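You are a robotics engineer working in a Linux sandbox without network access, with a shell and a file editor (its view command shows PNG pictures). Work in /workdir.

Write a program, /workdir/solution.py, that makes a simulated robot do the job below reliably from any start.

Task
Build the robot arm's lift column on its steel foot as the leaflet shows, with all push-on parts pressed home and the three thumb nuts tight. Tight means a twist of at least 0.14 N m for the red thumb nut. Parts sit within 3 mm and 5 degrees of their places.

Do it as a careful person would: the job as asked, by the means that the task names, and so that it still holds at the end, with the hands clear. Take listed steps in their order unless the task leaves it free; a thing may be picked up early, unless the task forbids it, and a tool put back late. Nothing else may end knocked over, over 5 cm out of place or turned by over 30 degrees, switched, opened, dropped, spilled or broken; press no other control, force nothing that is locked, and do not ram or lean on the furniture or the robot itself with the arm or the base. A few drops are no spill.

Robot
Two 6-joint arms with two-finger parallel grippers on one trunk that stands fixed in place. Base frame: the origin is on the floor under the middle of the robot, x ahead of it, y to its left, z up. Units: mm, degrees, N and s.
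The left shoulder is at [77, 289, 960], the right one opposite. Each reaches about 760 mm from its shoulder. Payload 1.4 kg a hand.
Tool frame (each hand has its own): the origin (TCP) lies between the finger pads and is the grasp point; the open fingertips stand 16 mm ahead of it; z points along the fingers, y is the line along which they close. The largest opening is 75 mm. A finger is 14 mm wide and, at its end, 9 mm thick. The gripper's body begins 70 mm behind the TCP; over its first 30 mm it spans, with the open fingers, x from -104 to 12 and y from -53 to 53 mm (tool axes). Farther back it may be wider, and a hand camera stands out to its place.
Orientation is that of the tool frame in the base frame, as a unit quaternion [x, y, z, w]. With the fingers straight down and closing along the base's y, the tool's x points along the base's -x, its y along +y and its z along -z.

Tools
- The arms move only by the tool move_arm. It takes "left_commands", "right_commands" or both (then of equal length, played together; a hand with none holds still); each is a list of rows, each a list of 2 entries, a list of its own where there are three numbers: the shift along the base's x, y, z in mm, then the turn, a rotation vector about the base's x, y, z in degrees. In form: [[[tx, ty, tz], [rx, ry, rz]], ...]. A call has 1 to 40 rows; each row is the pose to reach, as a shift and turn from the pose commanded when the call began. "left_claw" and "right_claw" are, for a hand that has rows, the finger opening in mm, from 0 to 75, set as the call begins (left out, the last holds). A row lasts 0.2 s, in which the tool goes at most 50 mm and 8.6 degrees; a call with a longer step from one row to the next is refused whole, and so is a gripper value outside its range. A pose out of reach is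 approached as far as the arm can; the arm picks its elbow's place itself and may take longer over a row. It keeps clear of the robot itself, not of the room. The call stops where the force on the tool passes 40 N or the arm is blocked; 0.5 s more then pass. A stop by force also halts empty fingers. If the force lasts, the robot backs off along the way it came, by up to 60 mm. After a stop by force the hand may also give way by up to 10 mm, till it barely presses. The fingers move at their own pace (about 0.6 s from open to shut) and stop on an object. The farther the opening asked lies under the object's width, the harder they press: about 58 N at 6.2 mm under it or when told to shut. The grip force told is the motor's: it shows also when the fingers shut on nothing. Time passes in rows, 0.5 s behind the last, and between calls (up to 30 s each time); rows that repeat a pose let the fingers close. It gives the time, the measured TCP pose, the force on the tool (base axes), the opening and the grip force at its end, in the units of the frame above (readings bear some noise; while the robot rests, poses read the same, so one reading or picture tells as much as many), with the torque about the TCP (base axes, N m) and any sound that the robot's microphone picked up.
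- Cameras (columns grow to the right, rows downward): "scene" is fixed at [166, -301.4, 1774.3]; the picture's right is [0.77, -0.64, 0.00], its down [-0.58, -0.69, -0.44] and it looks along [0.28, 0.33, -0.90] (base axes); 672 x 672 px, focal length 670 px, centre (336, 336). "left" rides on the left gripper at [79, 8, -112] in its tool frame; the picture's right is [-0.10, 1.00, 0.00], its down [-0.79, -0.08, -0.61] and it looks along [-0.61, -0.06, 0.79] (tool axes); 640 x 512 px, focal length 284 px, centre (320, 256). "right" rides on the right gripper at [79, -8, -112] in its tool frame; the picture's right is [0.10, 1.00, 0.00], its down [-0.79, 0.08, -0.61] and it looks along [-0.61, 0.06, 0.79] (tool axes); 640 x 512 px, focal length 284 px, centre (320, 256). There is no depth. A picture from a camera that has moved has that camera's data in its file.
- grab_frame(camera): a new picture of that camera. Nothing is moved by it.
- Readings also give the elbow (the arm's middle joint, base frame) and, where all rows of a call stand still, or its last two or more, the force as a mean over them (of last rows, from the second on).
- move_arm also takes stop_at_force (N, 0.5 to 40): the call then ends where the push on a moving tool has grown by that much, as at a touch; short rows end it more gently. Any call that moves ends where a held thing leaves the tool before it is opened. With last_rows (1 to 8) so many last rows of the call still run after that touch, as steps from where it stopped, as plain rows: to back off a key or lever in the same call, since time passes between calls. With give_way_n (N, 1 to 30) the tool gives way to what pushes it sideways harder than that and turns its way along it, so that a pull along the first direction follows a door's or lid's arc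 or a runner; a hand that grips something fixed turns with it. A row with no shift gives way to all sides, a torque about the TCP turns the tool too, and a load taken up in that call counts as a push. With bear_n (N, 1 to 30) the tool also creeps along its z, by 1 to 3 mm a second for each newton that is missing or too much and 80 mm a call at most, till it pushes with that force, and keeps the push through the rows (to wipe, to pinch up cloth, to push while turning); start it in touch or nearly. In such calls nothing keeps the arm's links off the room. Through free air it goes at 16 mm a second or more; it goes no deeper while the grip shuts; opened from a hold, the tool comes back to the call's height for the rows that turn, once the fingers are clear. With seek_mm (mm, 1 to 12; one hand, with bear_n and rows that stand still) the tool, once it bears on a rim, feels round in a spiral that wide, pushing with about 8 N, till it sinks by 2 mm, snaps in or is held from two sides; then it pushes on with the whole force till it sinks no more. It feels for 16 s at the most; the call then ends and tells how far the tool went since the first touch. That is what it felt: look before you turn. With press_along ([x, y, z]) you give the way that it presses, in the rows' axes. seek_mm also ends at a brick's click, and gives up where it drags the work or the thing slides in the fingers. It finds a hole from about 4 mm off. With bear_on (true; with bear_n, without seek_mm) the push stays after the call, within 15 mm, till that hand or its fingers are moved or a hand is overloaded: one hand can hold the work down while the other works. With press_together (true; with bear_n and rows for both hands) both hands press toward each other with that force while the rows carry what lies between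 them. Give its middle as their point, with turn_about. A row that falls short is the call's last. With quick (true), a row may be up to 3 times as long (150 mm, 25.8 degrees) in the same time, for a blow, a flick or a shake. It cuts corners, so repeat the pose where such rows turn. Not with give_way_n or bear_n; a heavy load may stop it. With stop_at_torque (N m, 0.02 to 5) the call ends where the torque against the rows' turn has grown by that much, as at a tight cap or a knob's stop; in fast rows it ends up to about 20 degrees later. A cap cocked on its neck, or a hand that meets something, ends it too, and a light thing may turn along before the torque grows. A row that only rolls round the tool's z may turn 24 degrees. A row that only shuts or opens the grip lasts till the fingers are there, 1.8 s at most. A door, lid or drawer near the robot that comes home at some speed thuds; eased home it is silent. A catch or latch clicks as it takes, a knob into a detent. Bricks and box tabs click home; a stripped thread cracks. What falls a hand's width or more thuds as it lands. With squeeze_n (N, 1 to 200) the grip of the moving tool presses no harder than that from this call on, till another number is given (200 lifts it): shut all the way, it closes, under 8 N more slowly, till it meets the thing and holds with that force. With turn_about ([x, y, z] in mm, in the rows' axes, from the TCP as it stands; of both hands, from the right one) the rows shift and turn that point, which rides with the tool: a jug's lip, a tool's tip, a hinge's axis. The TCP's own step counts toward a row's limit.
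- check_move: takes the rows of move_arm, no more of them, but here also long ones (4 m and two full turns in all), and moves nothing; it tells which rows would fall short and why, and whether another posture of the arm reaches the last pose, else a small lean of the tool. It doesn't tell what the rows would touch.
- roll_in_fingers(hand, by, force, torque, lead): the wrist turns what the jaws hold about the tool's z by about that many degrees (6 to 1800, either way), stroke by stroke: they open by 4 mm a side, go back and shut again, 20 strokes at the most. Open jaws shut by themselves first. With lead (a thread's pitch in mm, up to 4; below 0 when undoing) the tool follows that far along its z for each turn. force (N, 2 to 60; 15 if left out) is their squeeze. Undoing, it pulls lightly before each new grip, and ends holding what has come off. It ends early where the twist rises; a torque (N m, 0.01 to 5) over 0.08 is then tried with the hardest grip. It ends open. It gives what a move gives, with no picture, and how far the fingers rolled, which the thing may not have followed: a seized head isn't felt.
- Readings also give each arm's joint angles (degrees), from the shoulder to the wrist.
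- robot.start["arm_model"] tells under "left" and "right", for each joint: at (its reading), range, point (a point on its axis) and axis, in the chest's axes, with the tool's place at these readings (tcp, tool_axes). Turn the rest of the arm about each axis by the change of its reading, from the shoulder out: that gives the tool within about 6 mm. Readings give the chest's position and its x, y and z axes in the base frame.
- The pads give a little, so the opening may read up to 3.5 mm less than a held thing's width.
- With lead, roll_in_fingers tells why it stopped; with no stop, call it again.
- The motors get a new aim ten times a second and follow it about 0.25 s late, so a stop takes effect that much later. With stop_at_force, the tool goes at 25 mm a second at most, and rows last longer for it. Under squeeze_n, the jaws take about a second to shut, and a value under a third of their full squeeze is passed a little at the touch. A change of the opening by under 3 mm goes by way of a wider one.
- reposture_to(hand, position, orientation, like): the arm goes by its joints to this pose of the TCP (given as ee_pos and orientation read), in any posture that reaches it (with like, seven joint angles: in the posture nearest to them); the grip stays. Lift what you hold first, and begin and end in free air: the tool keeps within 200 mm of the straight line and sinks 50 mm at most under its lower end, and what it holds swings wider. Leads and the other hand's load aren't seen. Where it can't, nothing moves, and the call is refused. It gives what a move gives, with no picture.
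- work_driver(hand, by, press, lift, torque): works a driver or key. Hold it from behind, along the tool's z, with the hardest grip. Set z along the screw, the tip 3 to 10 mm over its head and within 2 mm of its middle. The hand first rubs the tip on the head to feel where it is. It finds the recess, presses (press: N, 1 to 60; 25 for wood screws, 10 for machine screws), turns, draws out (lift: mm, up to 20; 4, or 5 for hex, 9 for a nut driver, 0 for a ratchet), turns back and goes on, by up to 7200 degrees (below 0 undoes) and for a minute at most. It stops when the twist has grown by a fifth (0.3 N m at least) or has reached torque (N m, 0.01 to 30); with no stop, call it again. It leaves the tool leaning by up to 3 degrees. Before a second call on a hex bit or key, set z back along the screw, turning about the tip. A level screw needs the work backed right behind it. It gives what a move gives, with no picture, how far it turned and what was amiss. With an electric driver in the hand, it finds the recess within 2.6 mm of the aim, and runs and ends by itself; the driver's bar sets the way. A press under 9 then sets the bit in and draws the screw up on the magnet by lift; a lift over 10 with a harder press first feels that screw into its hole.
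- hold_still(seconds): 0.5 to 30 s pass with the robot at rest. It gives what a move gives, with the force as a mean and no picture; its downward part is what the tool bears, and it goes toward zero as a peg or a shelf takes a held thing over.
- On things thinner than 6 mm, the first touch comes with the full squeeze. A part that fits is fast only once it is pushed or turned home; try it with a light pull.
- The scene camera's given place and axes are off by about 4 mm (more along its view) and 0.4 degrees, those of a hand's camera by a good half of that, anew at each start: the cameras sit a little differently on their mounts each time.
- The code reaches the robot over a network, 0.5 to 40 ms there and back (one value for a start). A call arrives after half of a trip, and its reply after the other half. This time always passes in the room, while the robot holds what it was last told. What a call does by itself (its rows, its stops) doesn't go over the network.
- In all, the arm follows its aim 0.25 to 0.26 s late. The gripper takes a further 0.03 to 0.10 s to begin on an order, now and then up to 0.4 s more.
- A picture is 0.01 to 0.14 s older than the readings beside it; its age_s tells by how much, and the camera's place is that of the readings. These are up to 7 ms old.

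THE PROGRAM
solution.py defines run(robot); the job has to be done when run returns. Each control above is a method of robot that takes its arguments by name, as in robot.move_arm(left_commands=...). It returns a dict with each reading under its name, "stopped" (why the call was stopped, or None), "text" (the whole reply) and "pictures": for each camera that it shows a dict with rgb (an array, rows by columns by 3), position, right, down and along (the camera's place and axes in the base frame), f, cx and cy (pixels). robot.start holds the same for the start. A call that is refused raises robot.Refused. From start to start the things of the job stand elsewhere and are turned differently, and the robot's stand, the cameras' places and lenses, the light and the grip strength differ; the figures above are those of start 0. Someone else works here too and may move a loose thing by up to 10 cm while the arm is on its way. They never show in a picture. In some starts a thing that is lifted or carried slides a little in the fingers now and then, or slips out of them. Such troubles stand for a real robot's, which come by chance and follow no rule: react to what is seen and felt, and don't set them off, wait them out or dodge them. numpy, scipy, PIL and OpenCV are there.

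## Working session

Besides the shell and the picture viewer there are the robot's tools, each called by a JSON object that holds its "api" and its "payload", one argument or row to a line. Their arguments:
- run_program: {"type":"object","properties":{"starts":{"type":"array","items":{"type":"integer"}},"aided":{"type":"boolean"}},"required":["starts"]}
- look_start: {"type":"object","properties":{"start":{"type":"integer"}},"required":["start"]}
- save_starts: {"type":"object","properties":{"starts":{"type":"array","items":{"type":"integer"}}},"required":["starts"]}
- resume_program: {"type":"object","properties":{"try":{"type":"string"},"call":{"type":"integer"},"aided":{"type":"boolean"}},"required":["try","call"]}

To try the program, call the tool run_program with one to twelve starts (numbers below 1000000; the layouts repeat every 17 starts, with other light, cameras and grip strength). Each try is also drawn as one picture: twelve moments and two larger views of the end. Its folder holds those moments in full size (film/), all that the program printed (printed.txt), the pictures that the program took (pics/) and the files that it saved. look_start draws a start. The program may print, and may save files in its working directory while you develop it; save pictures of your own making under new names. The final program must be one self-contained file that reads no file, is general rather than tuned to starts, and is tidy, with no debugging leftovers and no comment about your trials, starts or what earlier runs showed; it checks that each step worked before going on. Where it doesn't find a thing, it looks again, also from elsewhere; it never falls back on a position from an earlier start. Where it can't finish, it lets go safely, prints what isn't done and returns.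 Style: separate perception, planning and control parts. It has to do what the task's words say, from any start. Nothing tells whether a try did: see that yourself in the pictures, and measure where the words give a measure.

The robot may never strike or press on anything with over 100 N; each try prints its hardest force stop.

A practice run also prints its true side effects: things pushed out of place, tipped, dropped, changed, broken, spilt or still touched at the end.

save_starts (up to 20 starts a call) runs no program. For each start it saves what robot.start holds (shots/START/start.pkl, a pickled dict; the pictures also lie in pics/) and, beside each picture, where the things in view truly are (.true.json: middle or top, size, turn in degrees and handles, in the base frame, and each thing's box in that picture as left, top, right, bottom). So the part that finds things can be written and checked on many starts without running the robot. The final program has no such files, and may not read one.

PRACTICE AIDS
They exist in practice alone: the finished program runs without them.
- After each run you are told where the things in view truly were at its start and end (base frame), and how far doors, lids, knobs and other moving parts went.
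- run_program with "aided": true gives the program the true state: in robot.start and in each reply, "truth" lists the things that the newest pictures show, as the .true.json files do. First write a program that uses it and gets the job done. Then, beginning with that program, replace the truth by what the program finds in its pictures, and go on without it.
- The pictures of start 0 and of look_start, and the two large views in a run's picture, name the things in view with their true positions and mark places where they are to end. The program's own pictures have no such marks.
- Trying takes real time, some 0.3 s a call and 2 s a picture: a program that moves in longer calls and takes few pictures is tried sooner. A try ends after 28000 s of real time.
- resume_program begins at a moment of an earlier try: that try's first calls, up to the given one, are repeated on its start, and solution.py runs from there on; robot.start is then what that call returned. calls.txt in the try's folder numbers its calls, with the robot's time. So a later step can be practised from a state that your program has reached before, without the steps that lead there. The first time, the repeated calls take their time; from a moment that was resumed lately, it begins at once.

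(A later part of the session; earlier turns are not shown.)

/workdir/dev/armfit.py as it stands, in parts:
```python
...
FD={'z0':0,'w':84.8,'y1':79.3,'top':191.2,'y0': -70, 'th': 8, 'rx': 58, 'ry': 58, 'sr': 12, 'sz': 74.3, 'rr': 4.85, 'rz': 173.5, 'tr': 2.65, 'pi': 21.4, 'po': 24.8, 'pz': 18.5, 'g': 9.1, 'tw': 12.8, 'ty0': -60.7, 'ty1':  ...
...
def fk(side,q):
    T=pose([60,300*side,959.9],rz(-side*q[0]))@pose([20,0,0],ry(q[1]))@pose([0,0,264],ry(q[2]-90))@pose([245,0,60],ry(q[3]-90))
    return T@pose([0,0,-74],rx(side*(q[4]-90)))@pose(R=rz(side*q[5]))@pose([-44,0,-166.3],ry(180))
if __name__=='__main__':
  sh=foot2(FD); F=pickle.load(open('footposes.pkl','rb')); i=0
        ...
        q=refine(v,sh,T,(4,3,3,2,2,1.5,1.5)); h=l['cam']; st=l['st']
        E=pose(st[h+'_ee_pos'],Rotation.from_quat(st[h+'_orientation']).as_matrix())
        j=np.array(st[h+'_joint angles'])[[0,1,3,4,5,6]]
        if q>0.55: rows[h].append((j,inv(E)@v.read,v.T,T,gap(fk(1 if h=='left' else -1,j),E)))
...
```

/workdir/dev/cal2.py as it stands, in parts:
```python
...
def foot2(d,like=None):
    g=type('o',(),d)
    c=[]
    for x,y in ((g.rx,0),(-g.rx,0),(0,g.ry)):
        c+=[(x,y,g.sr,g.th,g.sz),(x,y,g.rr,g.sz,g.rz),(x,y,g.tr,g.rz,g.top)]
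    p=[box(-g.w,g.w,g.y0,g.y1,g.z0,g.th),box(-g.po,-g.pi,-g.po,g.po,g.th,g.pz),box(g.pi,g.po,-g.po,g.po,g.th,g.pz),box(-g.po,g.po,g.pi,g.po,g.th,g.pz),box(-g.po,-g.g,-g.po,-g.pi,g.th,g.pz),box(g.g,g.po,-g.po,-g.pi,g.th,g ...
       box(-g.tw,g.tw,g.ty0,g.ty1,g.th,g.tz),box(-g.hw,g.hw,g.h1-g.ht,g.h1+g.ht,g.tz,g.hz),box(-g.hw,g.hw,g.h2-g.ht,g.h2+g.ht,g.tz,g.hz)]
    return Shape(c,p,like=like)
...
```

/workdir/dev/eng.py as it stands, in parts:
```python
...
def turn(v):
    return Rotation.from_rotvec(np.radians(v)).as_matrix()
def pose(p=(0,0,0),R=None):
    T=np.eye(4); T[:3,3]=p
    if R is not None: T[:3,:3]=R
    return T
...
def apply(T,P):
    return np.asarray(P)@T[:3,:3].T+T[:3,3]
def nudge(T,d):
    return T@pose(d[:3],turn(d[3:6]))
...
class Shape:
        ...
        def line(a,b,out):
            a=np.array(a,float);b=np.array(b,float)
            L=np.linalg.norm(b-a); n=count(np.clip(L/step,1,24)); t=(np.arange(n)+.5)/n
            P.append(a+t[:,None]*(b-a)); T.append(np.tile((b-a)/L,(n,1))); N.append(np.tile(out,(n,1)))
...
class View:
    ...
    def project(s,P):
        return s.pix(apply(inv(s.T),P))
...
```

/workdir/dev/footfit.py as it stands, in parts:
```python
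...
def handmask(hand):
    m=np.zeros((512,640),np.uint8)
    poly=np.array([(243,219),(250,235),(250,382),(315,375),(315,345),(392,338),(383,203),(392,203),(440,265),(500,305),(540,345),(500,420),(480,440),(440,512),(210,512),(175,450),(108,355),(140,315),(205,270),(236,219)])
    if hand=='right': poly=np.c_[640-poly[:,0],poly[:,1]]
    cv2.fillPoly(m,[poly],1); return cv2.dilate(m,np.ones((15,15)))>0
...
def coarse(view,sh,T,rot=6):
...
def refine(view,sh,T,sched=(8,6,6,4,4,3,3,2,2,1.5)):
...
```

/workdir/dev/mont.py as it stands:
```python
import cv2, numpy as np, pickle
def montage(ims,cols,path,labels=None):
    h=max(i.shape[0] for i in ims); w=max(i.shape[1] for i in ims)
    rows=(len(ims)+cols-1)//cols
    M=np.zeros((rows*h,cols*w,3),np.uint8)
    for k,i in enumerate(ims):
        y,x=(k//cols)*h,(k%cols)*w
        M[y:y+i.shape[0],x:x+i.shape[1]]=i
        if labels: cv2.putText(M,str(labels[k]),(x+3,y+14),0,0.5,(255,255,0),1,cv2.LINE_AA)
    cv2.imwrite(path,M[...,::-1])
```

{"api": "run_program", "payload": {
  "starts": [15,3],
  "aided": true
}}

```text
start 15: the program ran to its end; ended at 66 s after 56 calls; force stops 0; side effects: none; picture: runs/004_start15/film.png
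truly, at the start (base frame, mm): column foot middle [448.0, 10.0, 838.0], turned -90.0 degrees; stepper motor middle [591.0, 58.0, 772.0], turned -87.0 degrees; orange carriage middle [426.0, 225.0, 751.0], turned -101.0 degrees; blue micro servo middle [485.0, -245.0, 758.0], turned -70.0 degrees; white top plate middle [572.0, 225.0, 749.0], turned -90.0 degrees; red-sealed ball bearing middle [336.0, 37.0, 746.0], turned -31.0 degrees; black bump stop middle [390.0, -123.0, 750.0], turned -33.0 degrees; flanged rod bearing middle [589.0, -139.0, 760.0], turned -82.0 degrees; black bump stop middle [333.0, -242.0, 750.0], turned -23.0 degrees; flanged rod bearing middle [394.0, -255.0, 760.0], turned -103.0 degrees; black bump stop middle [385.0, -198.0, 750.0], turned 64.0 degrees; flanged rod bearing middle [565.0, -229.0, 760.0], turned -137.0 degrees; blue shaft coupler middle [486.0, -104.0, 754.0], turned -7.0 degrees; threaded spindle middle [593.0, -45.0, 815.0], turned -90.0 degrees; limit switch module middle [721.0, -289.0, 755.0], turned 32.0 degrees; yellow pinion middle [339.0, -71.0, 749.0], turned 93.0 degrees
truly, at the end (base frame, mm): column foot middle [448.0, 10.0, 838.0], turned -90.0 degrees; stepper motor middle [591.0, 58.0, 772.0], turned -87.0 degrees; orange carriage middle [426.0, 225.0, 751.0], turned -101.0 degrees; blue micro servo middle [485.0, -245.0, 758.0], turned -70.0 degrees; white top plate middle [572.0, 225.0, 749.0], turned -90.0 degrees; red-sealed ball bearing middle [336.0, 37.0, 746.0], turned -31.0 degrees; black bump stop middle [390.0, -123.0, 750.0], turned -33.0 degrees; flanged rod bearing middle [589.0, -139.0, 760.0], turned -82.0 degrees; black bump stop middle [333.0, -242.0, 750.0], turned -23.0 degrees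; flanged rod bearing middle [394.0, -255.0, 760.0], turned -103.0 degrees; black bump stop middle [385.0, -198.0, 750.0], turned 64.0 degrees; flanged rod bearing middle [565.0, -229.0, 760.0], turned -137.0 degrees; blue shaft coupler middle [486.0, -104.0, 754.0], turned -7.0 degrees; threaded spindle middle [593.0, -45.0, 815.0], turned -90.0 degrees; yellow pinion middle [339.0, -71.0, 749.0], turned 93.0 degrees; purple hand wheel middle [596.0, -1.0, 752.0], turned -167.0 degrees

start 3: the program ran to its end; ended at 39 s after 39 calls; force stops 0; side effects: none; picture: runs/004_start3/film.png
truly, at the start (base frame, mm): column foot middle [286.0, 44.0, 838.0], turned -93.0 degrees; stepper motor middle [426.0, 81.0, 772.0], turned 123.0 degrees; orange carriage middle [239.0, 251.0, 751.0], turned 102.0 degrees; blue micro servo middle [424.0, -302.0, 758.0], turned -12.0 degrees; white top plate middle [426.0, 227.0, 749.0], turned -90.0 degrees; red-sealed ball bearing middle [442.0, -190.0, 746.0], turned 120.0 degrees; black bump stop middle [362.0, -320.0, 750.0], turned 137.0 degrees; flanged rod bearing middle [197.0, -275.0, 760.0], turned -63.0 degrees; black bump stop middle [280.0, -114.0, 750.0], turned 11.0 degrees; flanged rod bearing middle [254.0, -260.0, 760.0], turned -12.0 degrees; black bump stop middle [297.0, -312.0, 750.0], turned -37.0 degrees; flanged rod bearing middle [369.0, -91.0, 760.0], turned 91.0 degrees; blue shaft coupler middle [261.0, -177.0, 754.0], turned -107.0 degrees; threaded spindle middle [443.0, -45.0, 815.0], turned -90.0 degrees; limit switch module middle [178.0, -225.0, 755.0], turned -12.0 degrees; yellow pinion middle [219.0, -79.0, 749.0], turned 128.0 degrees
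truly, at the end (base frame, mm): column foot middle [286.0, 44.0, 838.0], turned -93.0 degrees; stepper motor middle [426.0, 81.0, 772.0], turned 123.0 degrees; orange carriage middle [239.0, 251.0, 751.0], turned 102.0 degrees; blue micro servo middle [424.0, -302.0, 758.0], turned -12.0 degrees; white top plate middle [426.0, 227.0, 749.0], turned -90.0 degrees; red-sealed ball bearing middle [442.0, -190.0, 746.0], turned 120.0 degrees; black bump stop middle [362.0, -320.0, 750.0], turned 137.0 degrees; black bump stop middle [280.0, -114.0, 750.0], turned 11.0 degrees; flanged rod bearing middle [254.0, -260.0, 760.0], turned -12.0 degrees; black bump stop middle [297.0, -312.0, 750.0], turned -37.0 degrees; flanged rod bearing middle [369.0, -91.0, 760.0], turned 91.0 degrees; blue shaft coupler middle [261.0, -177.0, 754.0], turned -107.0 degrees; threaded spindle middle [443.0, -45.0, 815.0], turned -90.0 degrees; yellow pinion middle [219.0, -79.0, 749.0], turned 128.0 degrees; purple hand wheel middle [381.0, -172.0, 752.0], turned 100.0 degrees; red thumb nut middle [478.0, -261.0, 748.0], turned 77.0 degrees
```

```bash
cd /workdir/dev; grep -E "!!|unreach" ../runs/004*/log.txt; python3 -c "
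from mont import *
L=pickle.load(open('../runs/004_start15/log.pkl','rb'))
g=lambda im:(255*(im/255.)**0.55).astype(np.uint8)
ims=[g(l['pic']['rgb']) for l in L if l['tag']=='hand']
print(len(ims))
montage(ims[:6],3,'../tmp/a.png')
montage(ims[7:],3,'../tmp/b.png')
L=pickle.load(open('../runs/004_start3/log.pkl','rb'))
ims=[l['pic']['rgb'][::-1,::-1][200:] for l in L if l['tag']=='leaf']
montage(ims,3,'../tmp/c.png',range(len(ims)))
"
```

```text
13
```

View /workdir/tmp/a.png

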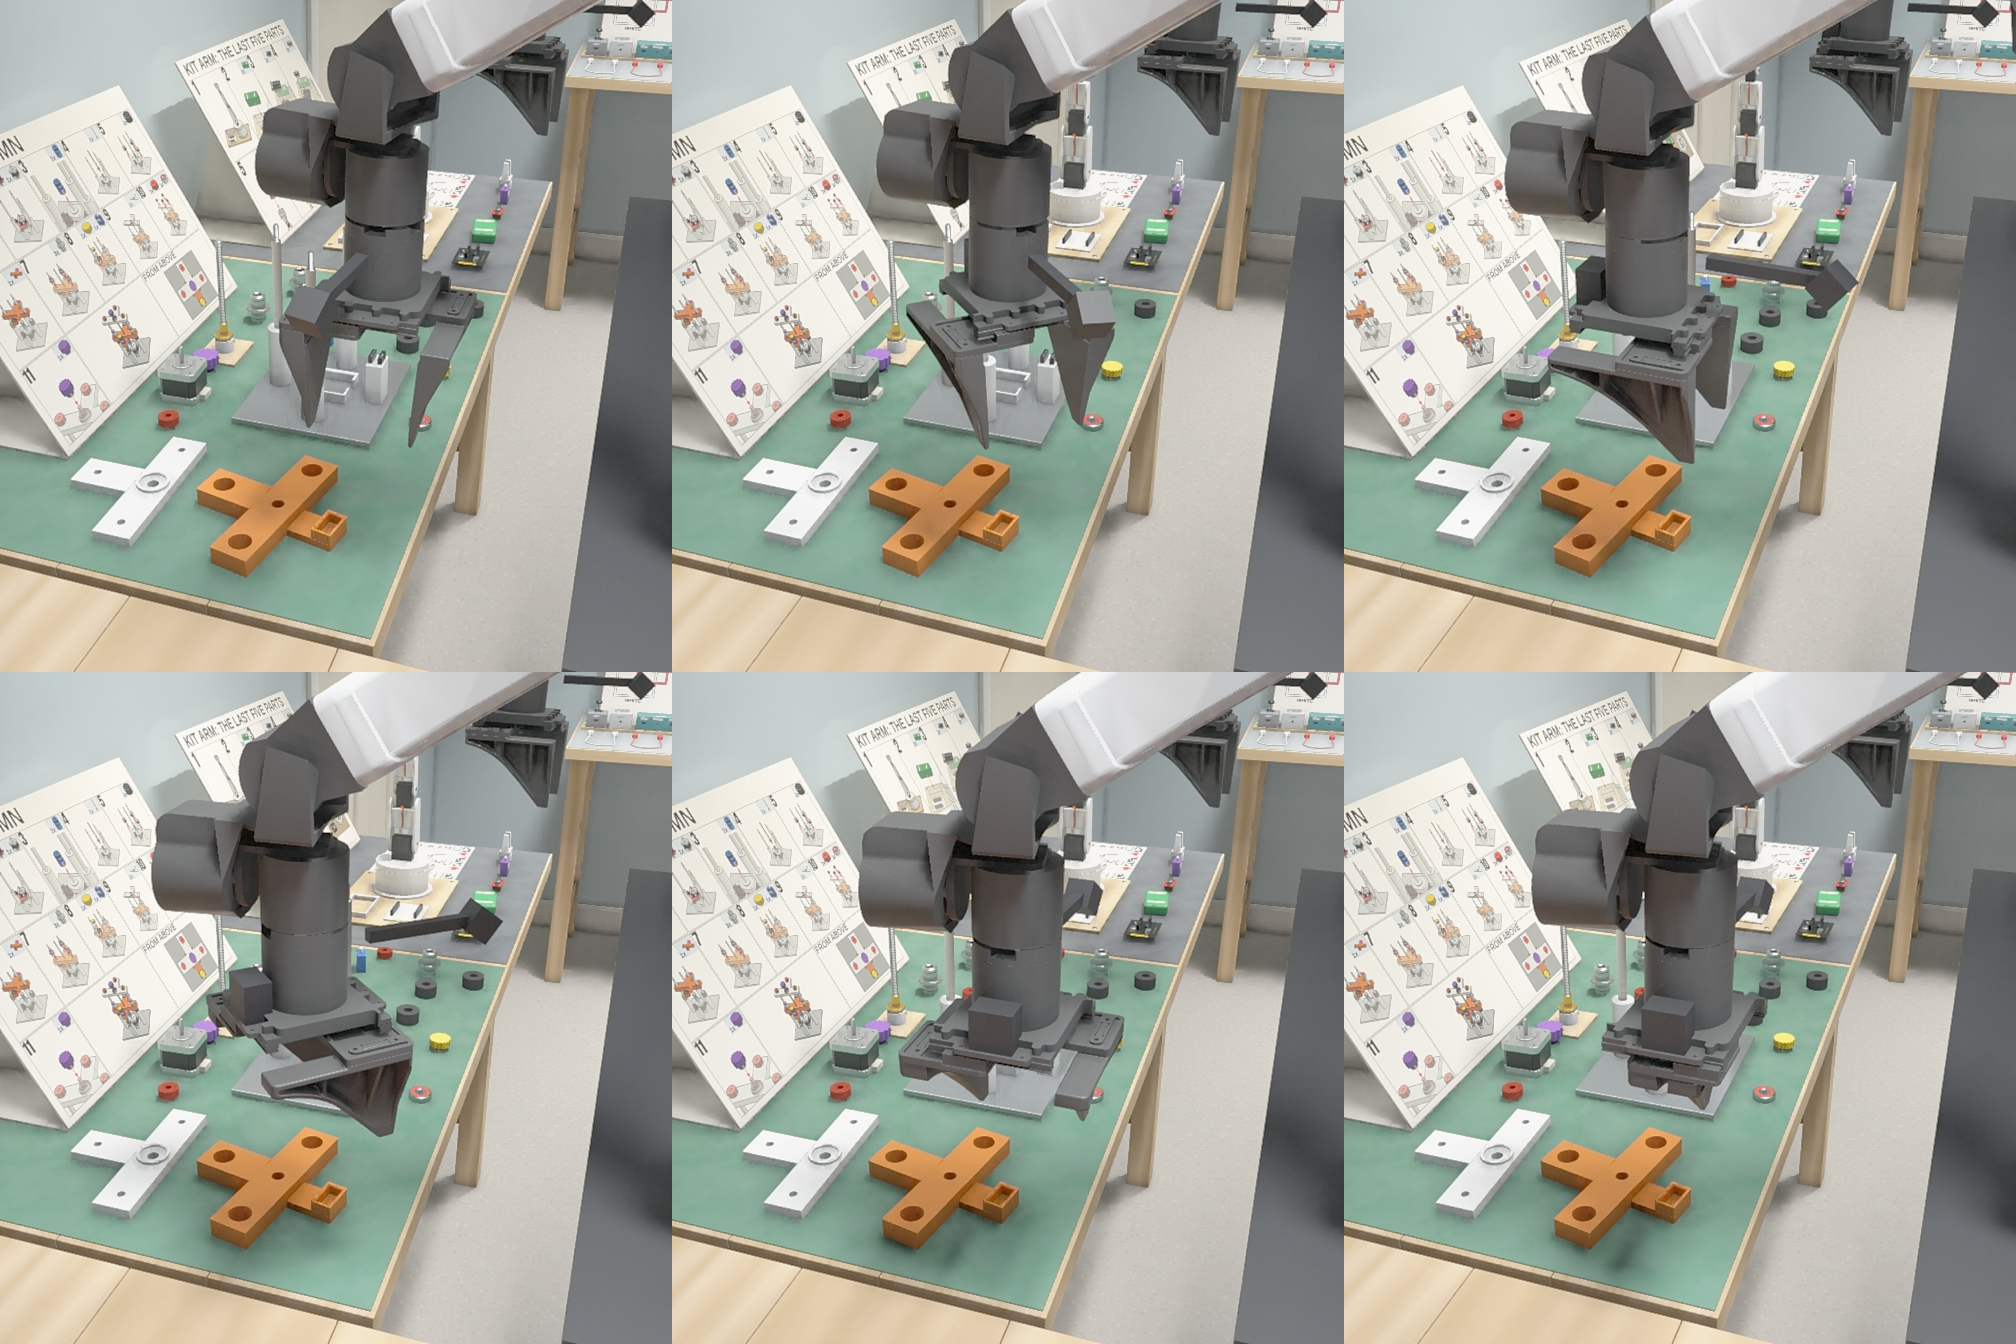

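View /workdir/tmp/b.png

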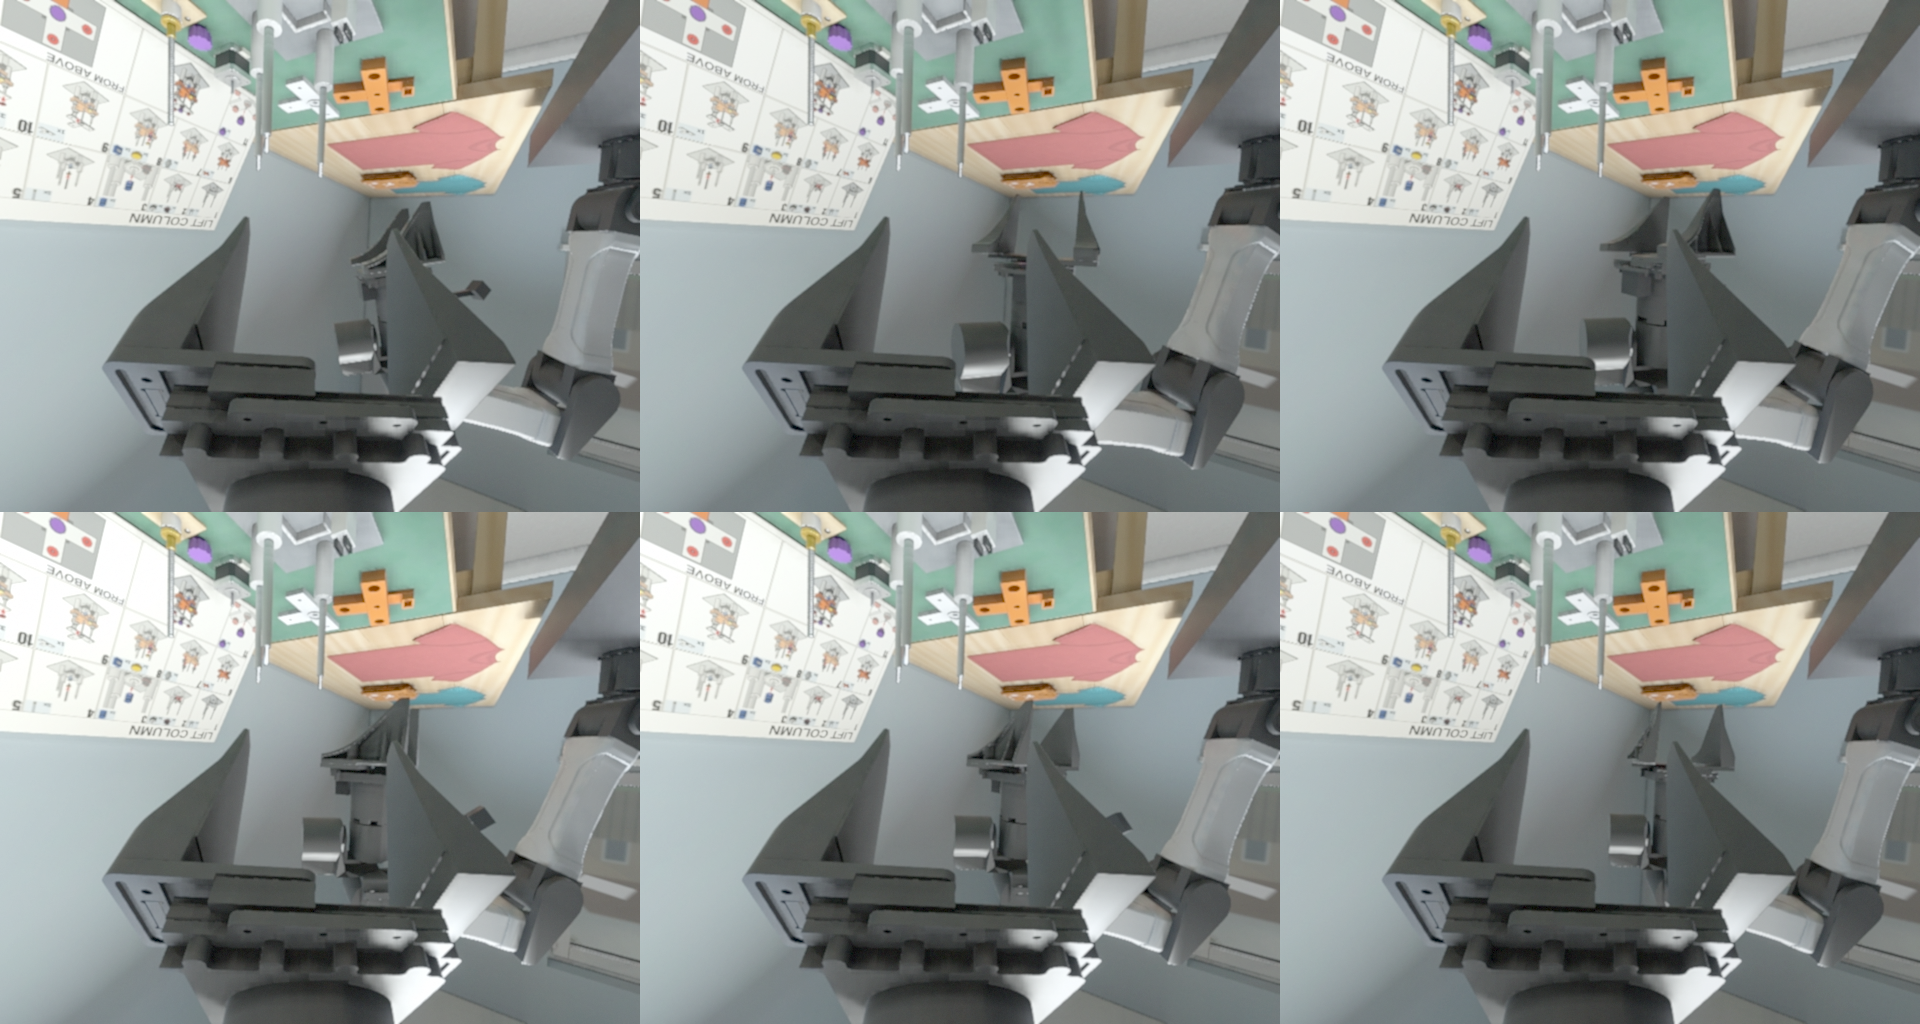

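View /workdir/tmp/c.png

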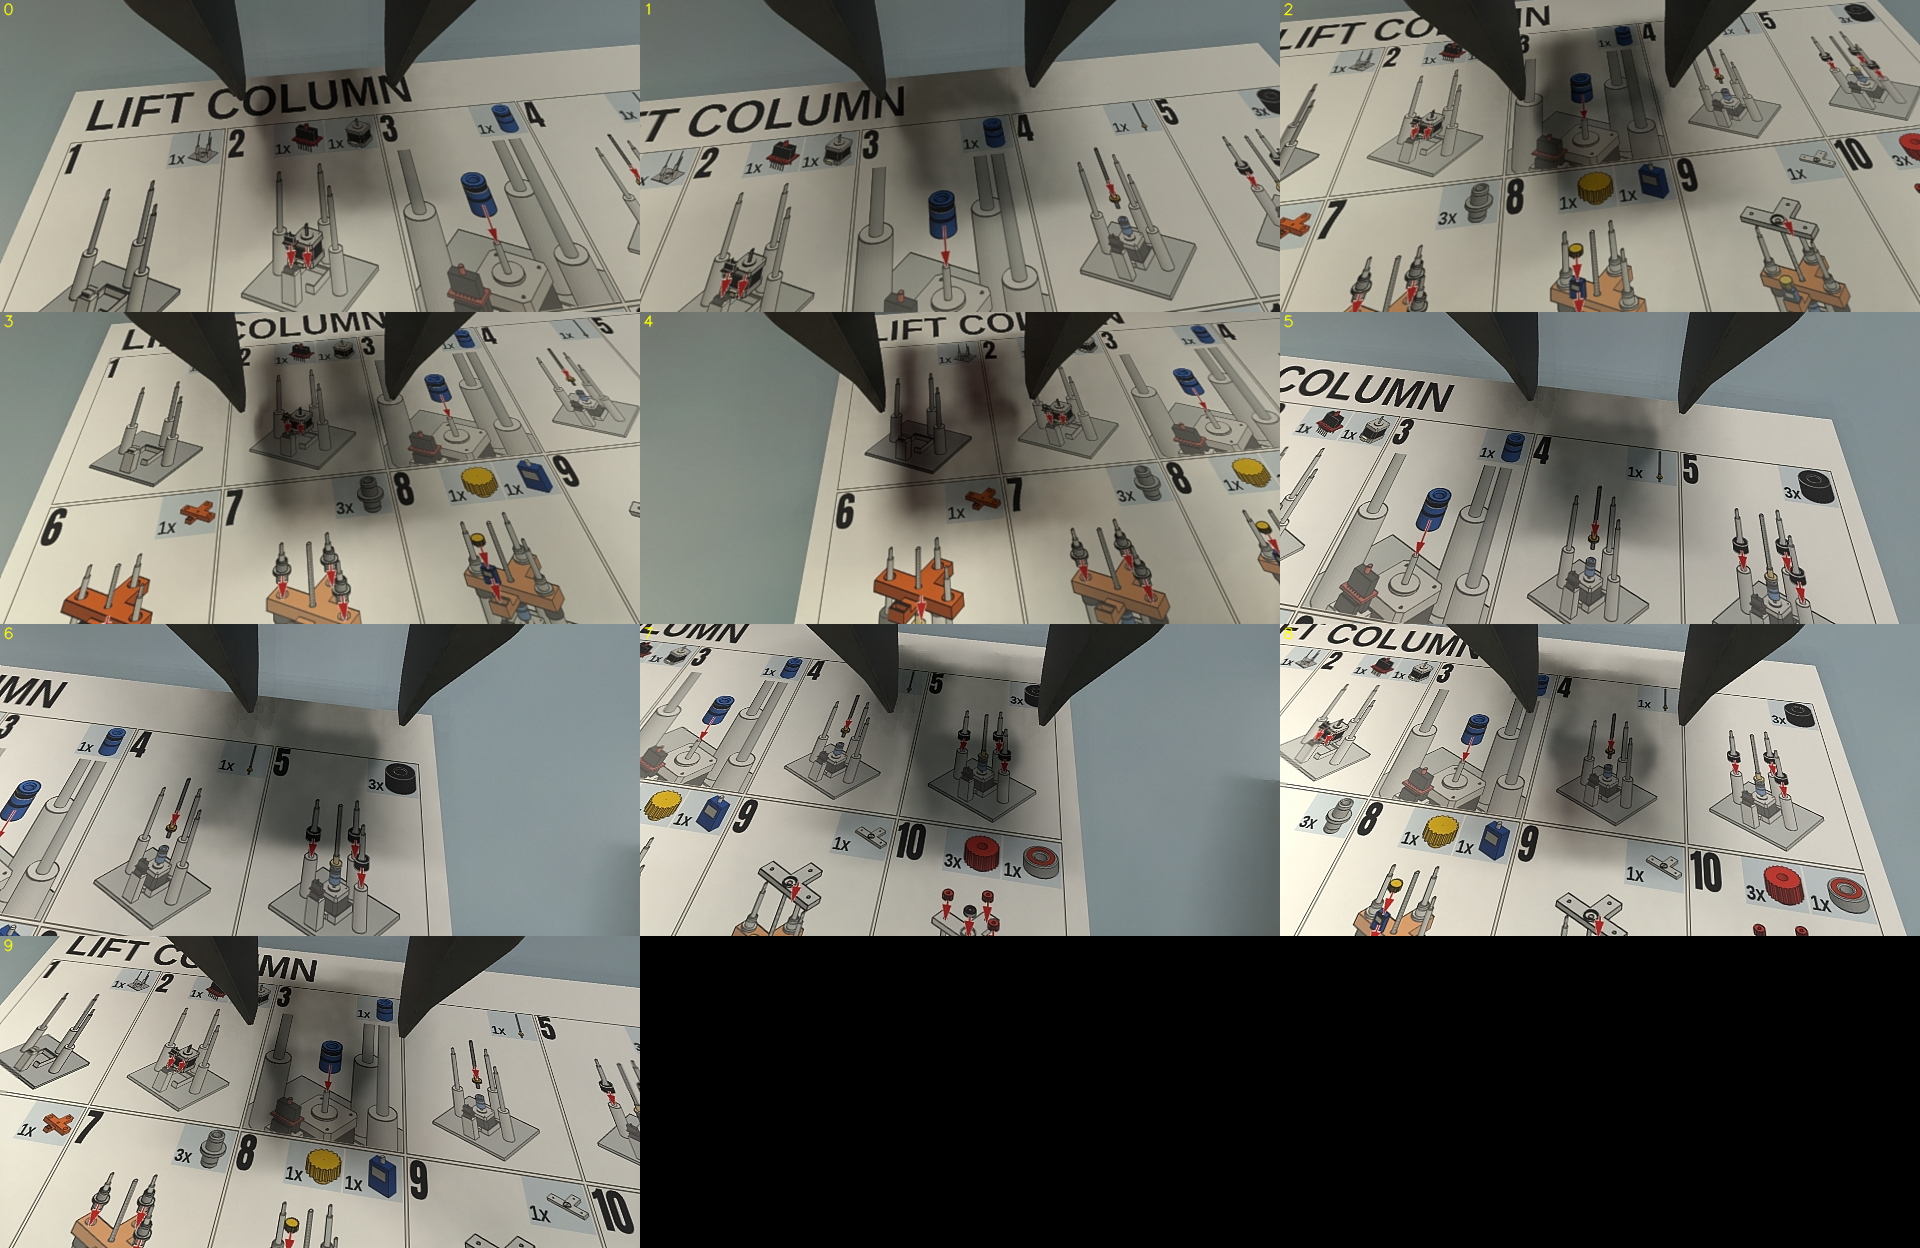

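```bash
cd /workdir/dev; python3 -c "
from mont import *
L=pickle.load(open('../runs/004_start3/log.pkl','rb'))
ims=[l['pic']['rgb'][::-1,::-1][200:] for l in L if l['tag']=='leaf']
z=lambda im,x,y,r:cv2.resize((255*(im[y-r:y+r,x-r:x+r]/255.)**0.7).astype(np.uint8),(400,400),interpolation=cv2.INTER_CUBIC)
out=[z(ims[5],85,275,36),z(ims[0],468,280,30),z(ims[0],305,135,25),z(ims[2],297,275,36),z(ims[9],383,240,28),z(ims[3],490,255,50),z(ims[7],345,230,28),z(ims[3],372,185,28)]
L=pickle.load(open('../runs/003_start4/log.pkl','rb'))+pickle.load(open('../runs/003_start13/log.pkl','rb'))
for l in L:
    if l['tag'] in('blue micro servo','limit switch module','flanged rod bearing'):
        t=[t for t in l['truth'] if t['name']==l['tag'] and 'box' in t]; t.sort(key=lambda t:abs(t['box'][0]-300)+abs(t['box'][1]-150)); b=t[0]['box']
        out.append(z(l['pic']['rgb'],(b[0]+b[2])//2,max(40,(b[1]+b[3])//2),40))
montage(out,5,'../tmp/a.png')
"; python3 -c "
import json,glob,cv2,numpy as np,sys
sys.path.insert(0,'.')
from mont import *
out=[];lab=[]
for nm in ('blue micro servo','limit switch module'):
  for s in range(17):
    t=[t for t in json.load(open(f'../shots/{s}/pics/000_scene.true.json'))['things'] if t['name']==nm and 'box' in t]
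    if not t: continue
    b=t[0]['box']; im=cv2.imread(f'../shots/{s}/pics/000_scene.png')[...,::-1]; x,y=(b[0]+b[2])//2,(b[1]+b[3])//2
    p=json.load(open(f'../shots/{s}/pics/000_scene.json'))['position']; c=t[0]['centre']
    az=np.degrees(np.arctan2(p[1]-c[1],p[0]-c[0]))-t[0]['yaw']
    out.append(cv2.resize(im[y-20:y+20,x-20:x+20],(200,200),interpolation=cv2.INTER_CUBIC)); lab.append('%d az %d'%(s,(az+180)%360-180))
montage(out,9,'../tmp/b.png',lab)
"
```

```text
Traceback (most recent call last):
  File "<string>", line 10, in <module>
    t=[t for t in l['truth'] if t['name']==l['tag'] and 'box' in t]; t.sort(key=lambda t:abs(t['box'][0]-300)+abs(t['box'][1]-150)); b=t[0]['box']
                                                                                                                                       ~^^^
IndexError: list index out of range
```

View /workdir/tmp/a.png

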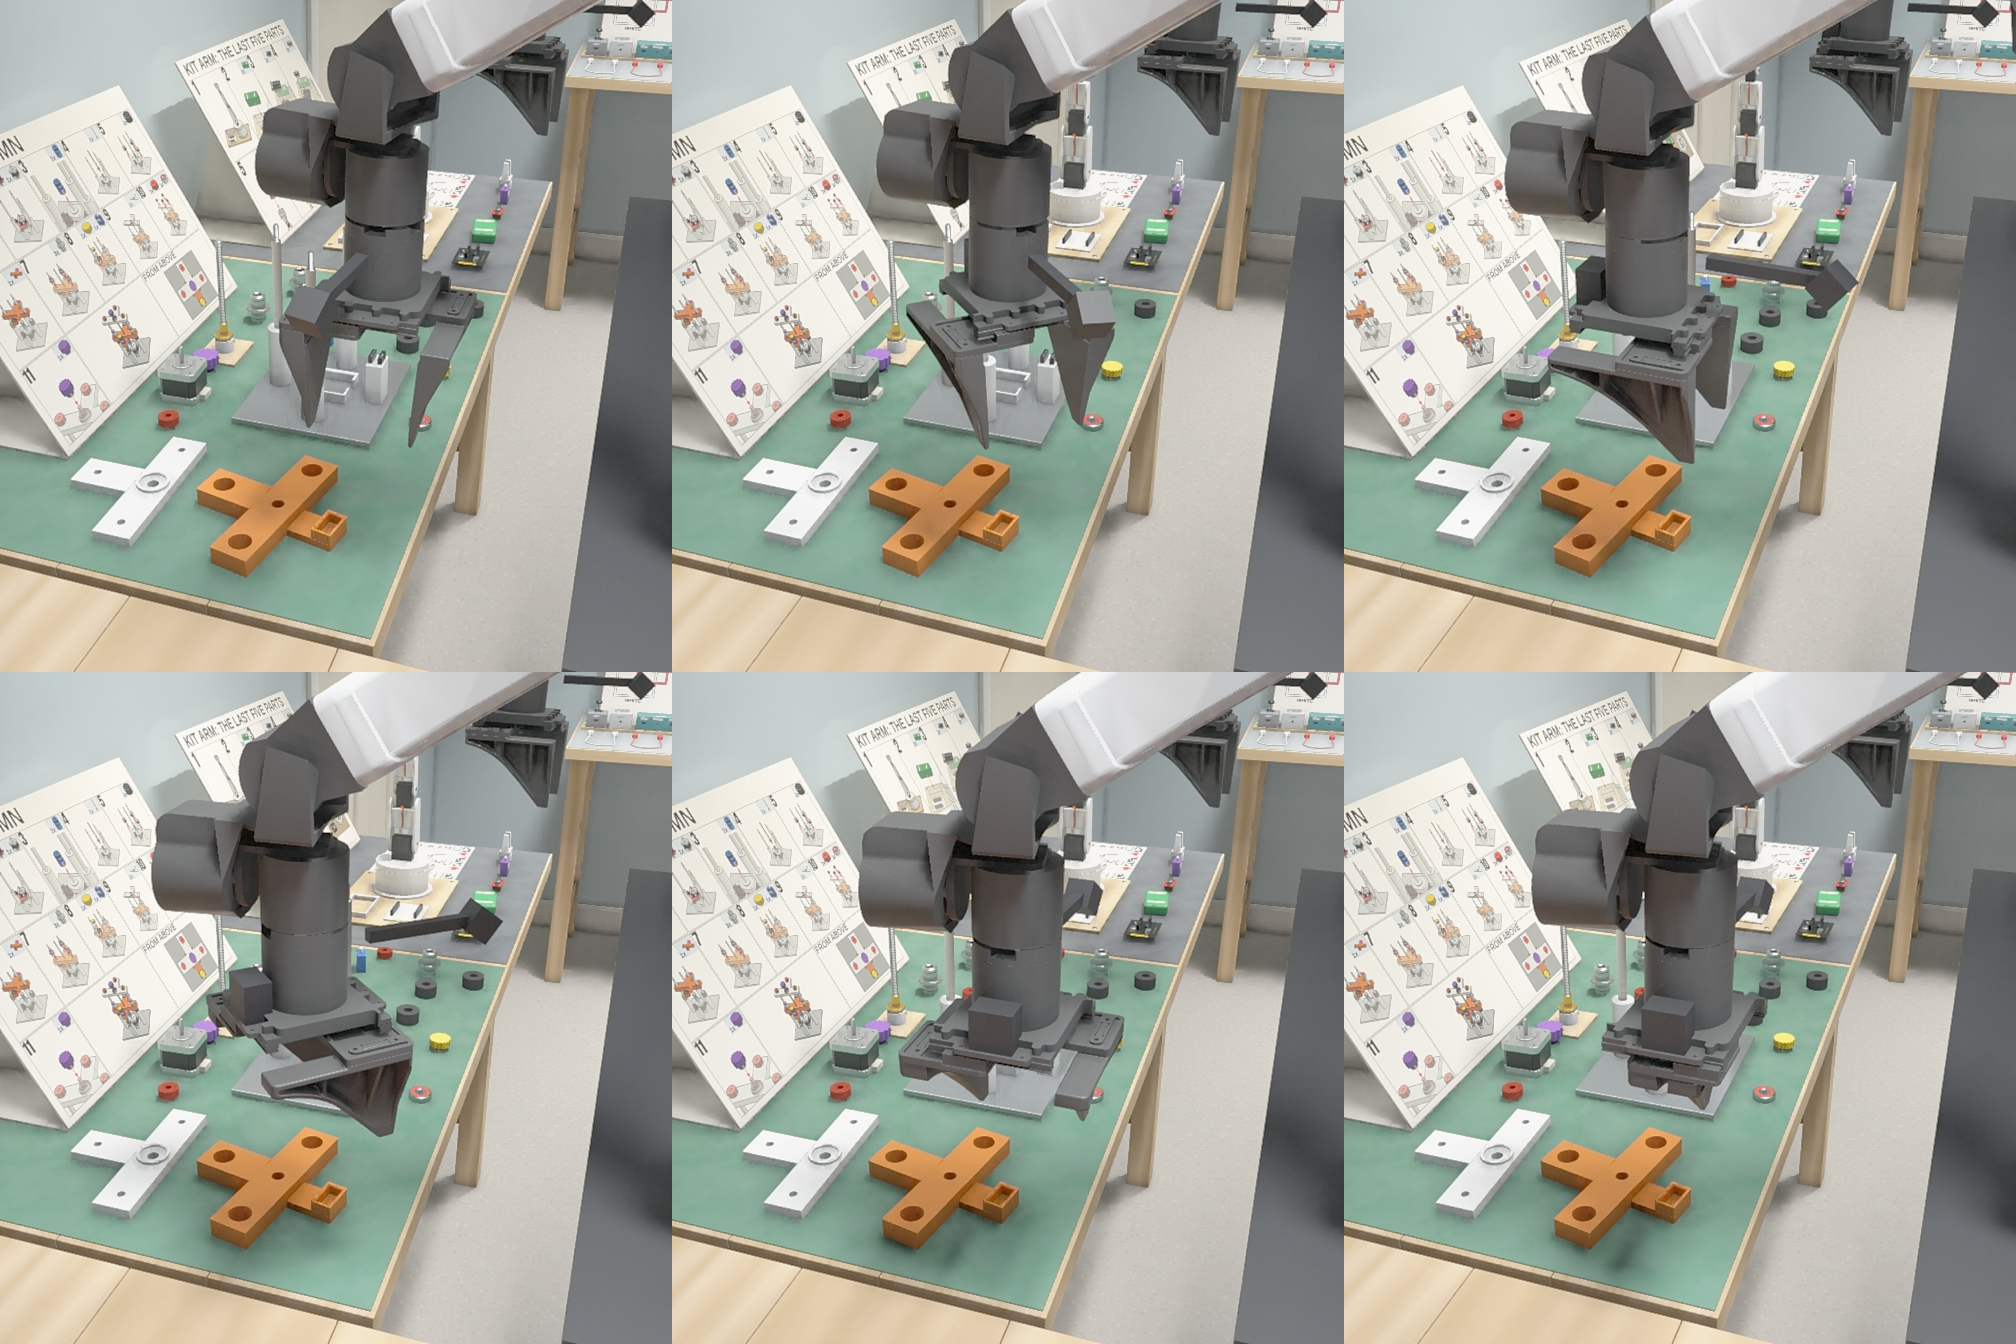

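View /workdir/tmp/b.png

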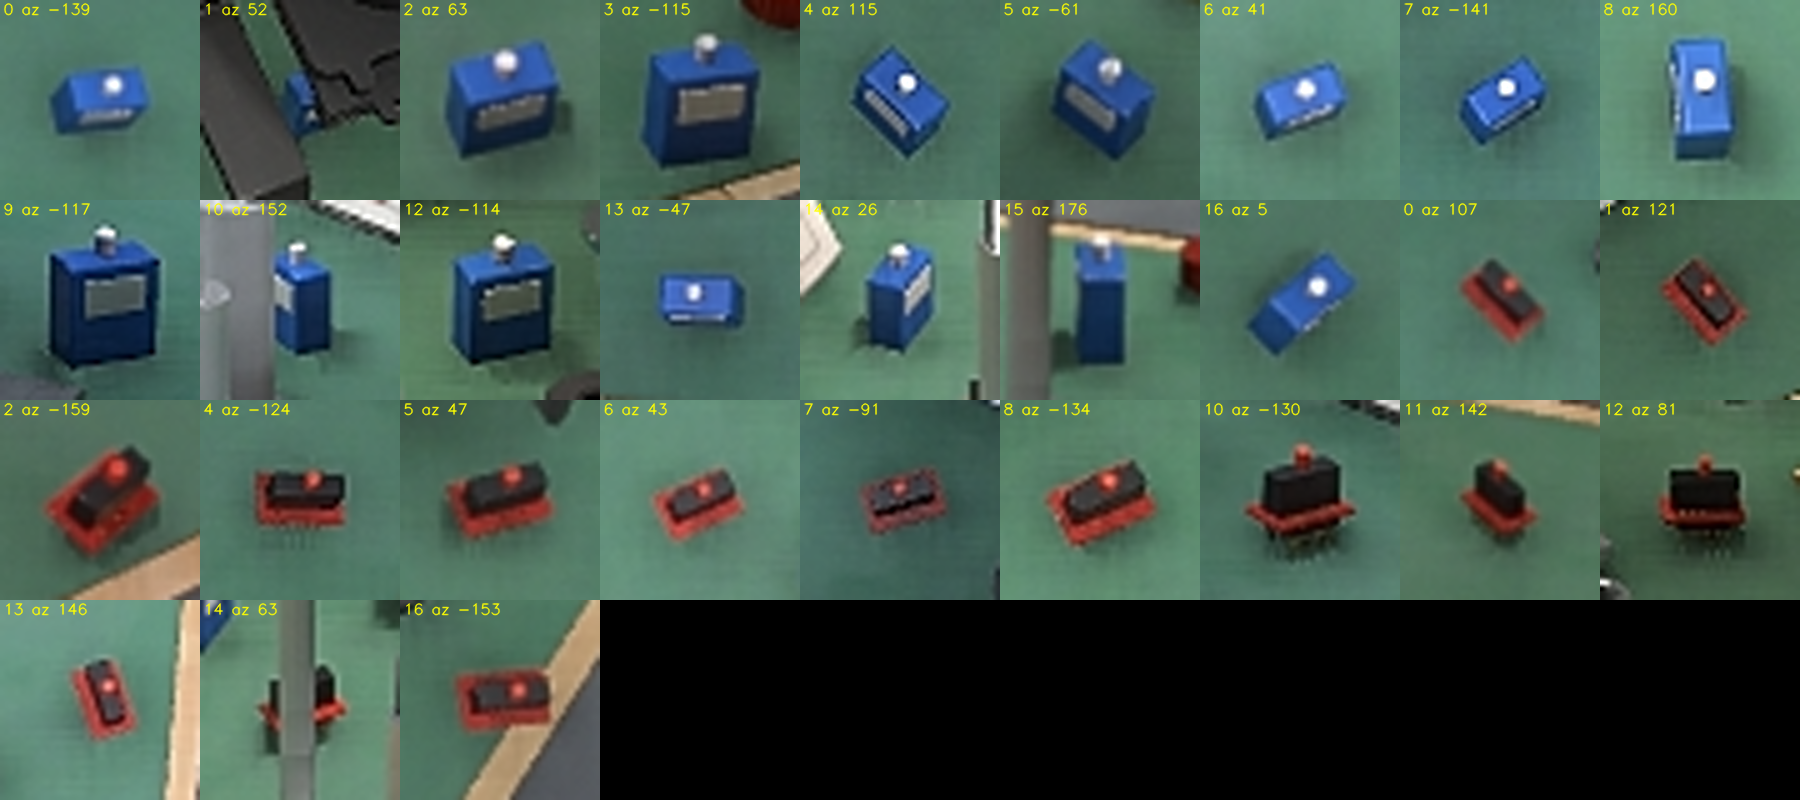

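```bash
cd /workdir/dev; cat > gripm.py <<'EOF'
from armfit import *
sh=foot2(FD)
def quickcal(L):
    t=[t for t in L[0]['truth'] if t['name']=='column foot'][0]
    T=pose([*t['centre'][:2],742],turn([0,0,t['yaw']]))@pose([0,-5,0]); out={}
    for h in ('left','right'):
        R=[]; side=1 if h=='left' else -1
        for l in L:
            if l['tag']!='foot' or l['cam']!=h: continue
            v=View(l['pic']); v.mask=handmask(h); coarse(v,sh,T); q=refine(v,sh,T); st=l['st']
            E=pose(st[h+'_ee_pos'],Rotation.from_quat(st[h+'_orientation']).as_matrix())
            if q>0.55: R.append((np.array(st[h+'_joint angles'])[[0,1,3,4,5,6]],inv(E)@v.read,v.T))
        res=lambda x: np.r_[(np.array([gap(nudge(fk(side,j+x[:6])@C,x[6:12]),Tc) for j,C,Tc in R])*[1,1,1,4,4,4]).ravel(),x[:6]/3,x[6:9]/1.5,x[9:12]/0.2]
        o=least_squares(res,np.zeros(12)); out[h]=o.x; print(h,len(R),o.x,o.cost)
    return T,out
def rect(v,E,o,a,b,ra,rb,k=4):
    A,B=np.meshgrid(np.arange(ra[0],ra[1],1/k),np.arange(rb[0],rb[1],1/k))
    P=np.array(o)+A[...,None]*np.array(a)+B[...,None]*np.array(b)
    im=cv2.remap((255*(v.rgb/255.)**0.5).astype(np.uint8),v.project(apply(E,P)).astype(np.float32),None,cv2.INTER_CUBIC)
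    ov=im.copy()
    for x in range(ra[0],ra[1],10):
        cv2.line(ov,((x-ra[0])*k,0),((x-ra[0])*k,9999),(255,0,0) if x==0 else (0,255,255),1)
        if x%20==0: cv2.putText(im,str(x),((x-ra[0])*k,12),0,.4,(255,0,0))
    for y in range(rb[0],rb[1],10):
        cv2.line(ov,(0,(y-rb[0])*k),(9999,(y-rb[0])*k),(255,0,0) if y==0 else (0,255,255),1)
        if y%20==0: cv2.putText(im,str(y),(0,(y-rb[0])*k),0,.4,(255,0,0))
    return cv2.addWeighted(im,.75,ov,.25,0)
if __name__=='__main__':
    L=pickle.load(open('../runs/004_start15/log.pkl','rb')); T,cal=quickcal(L)
    H=[l for l in L if l['tag']=='hand']; V=[]
    for l in H:
        v=View(l['pic']); st=l['st']; J=lambda h:np.array(st[h+'_joint angles'])[[0,1,3,4,5,6]]
        if l['cam']=='right':
            E=pose(st['right_ee_pos'],Rotation.from_quat(st['right_orientation']).as_matrix())
            v.T=nudge(fk(-1,J('right')+cal['right'][:6])@inv(E)@v.read,cal['right'][6:])
        elif not V: print(refine(v,sh,T,(4,3,3,2,2)),gap(v.read,v.T)); S=v.T
        else: v.T=S
        V.append((v,fk(1,J('left')+cal['left'][:6])))
    ims=[rect(*V[2],[0,40,0],[1,0,0],[0,0,1],(-140,110),(-260,30),3),rect(*V[6],[0,0,0],[1,0,0],[0,0,1],(-140,110),(-260,30),3),rect(*V[0],[5,0,0],[0,1,0],[0,0,1],(-80,80),(-260,30),3)]
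    cv2.imwrite('../tmp/a.png',np.hstack(ims)[...,::-1])
EOF
python3 gripm.py
```

```text
left 3 [ 0.61 -0.01  0.18 -0.25  1.18  0.2  -1.08  1.39  2.17  0.07  0.04  0.09] 4.347379990004671
right 3 [-0.8  -0.91  1.77 -0.78 -1.59  1.45  0.18 -1.13 -1.37  0.07  0.08  0.06] 3.4044499281992695
0.29818046 [ 6.64 17.71  3.74  1.19 -0.51  1.08]
```

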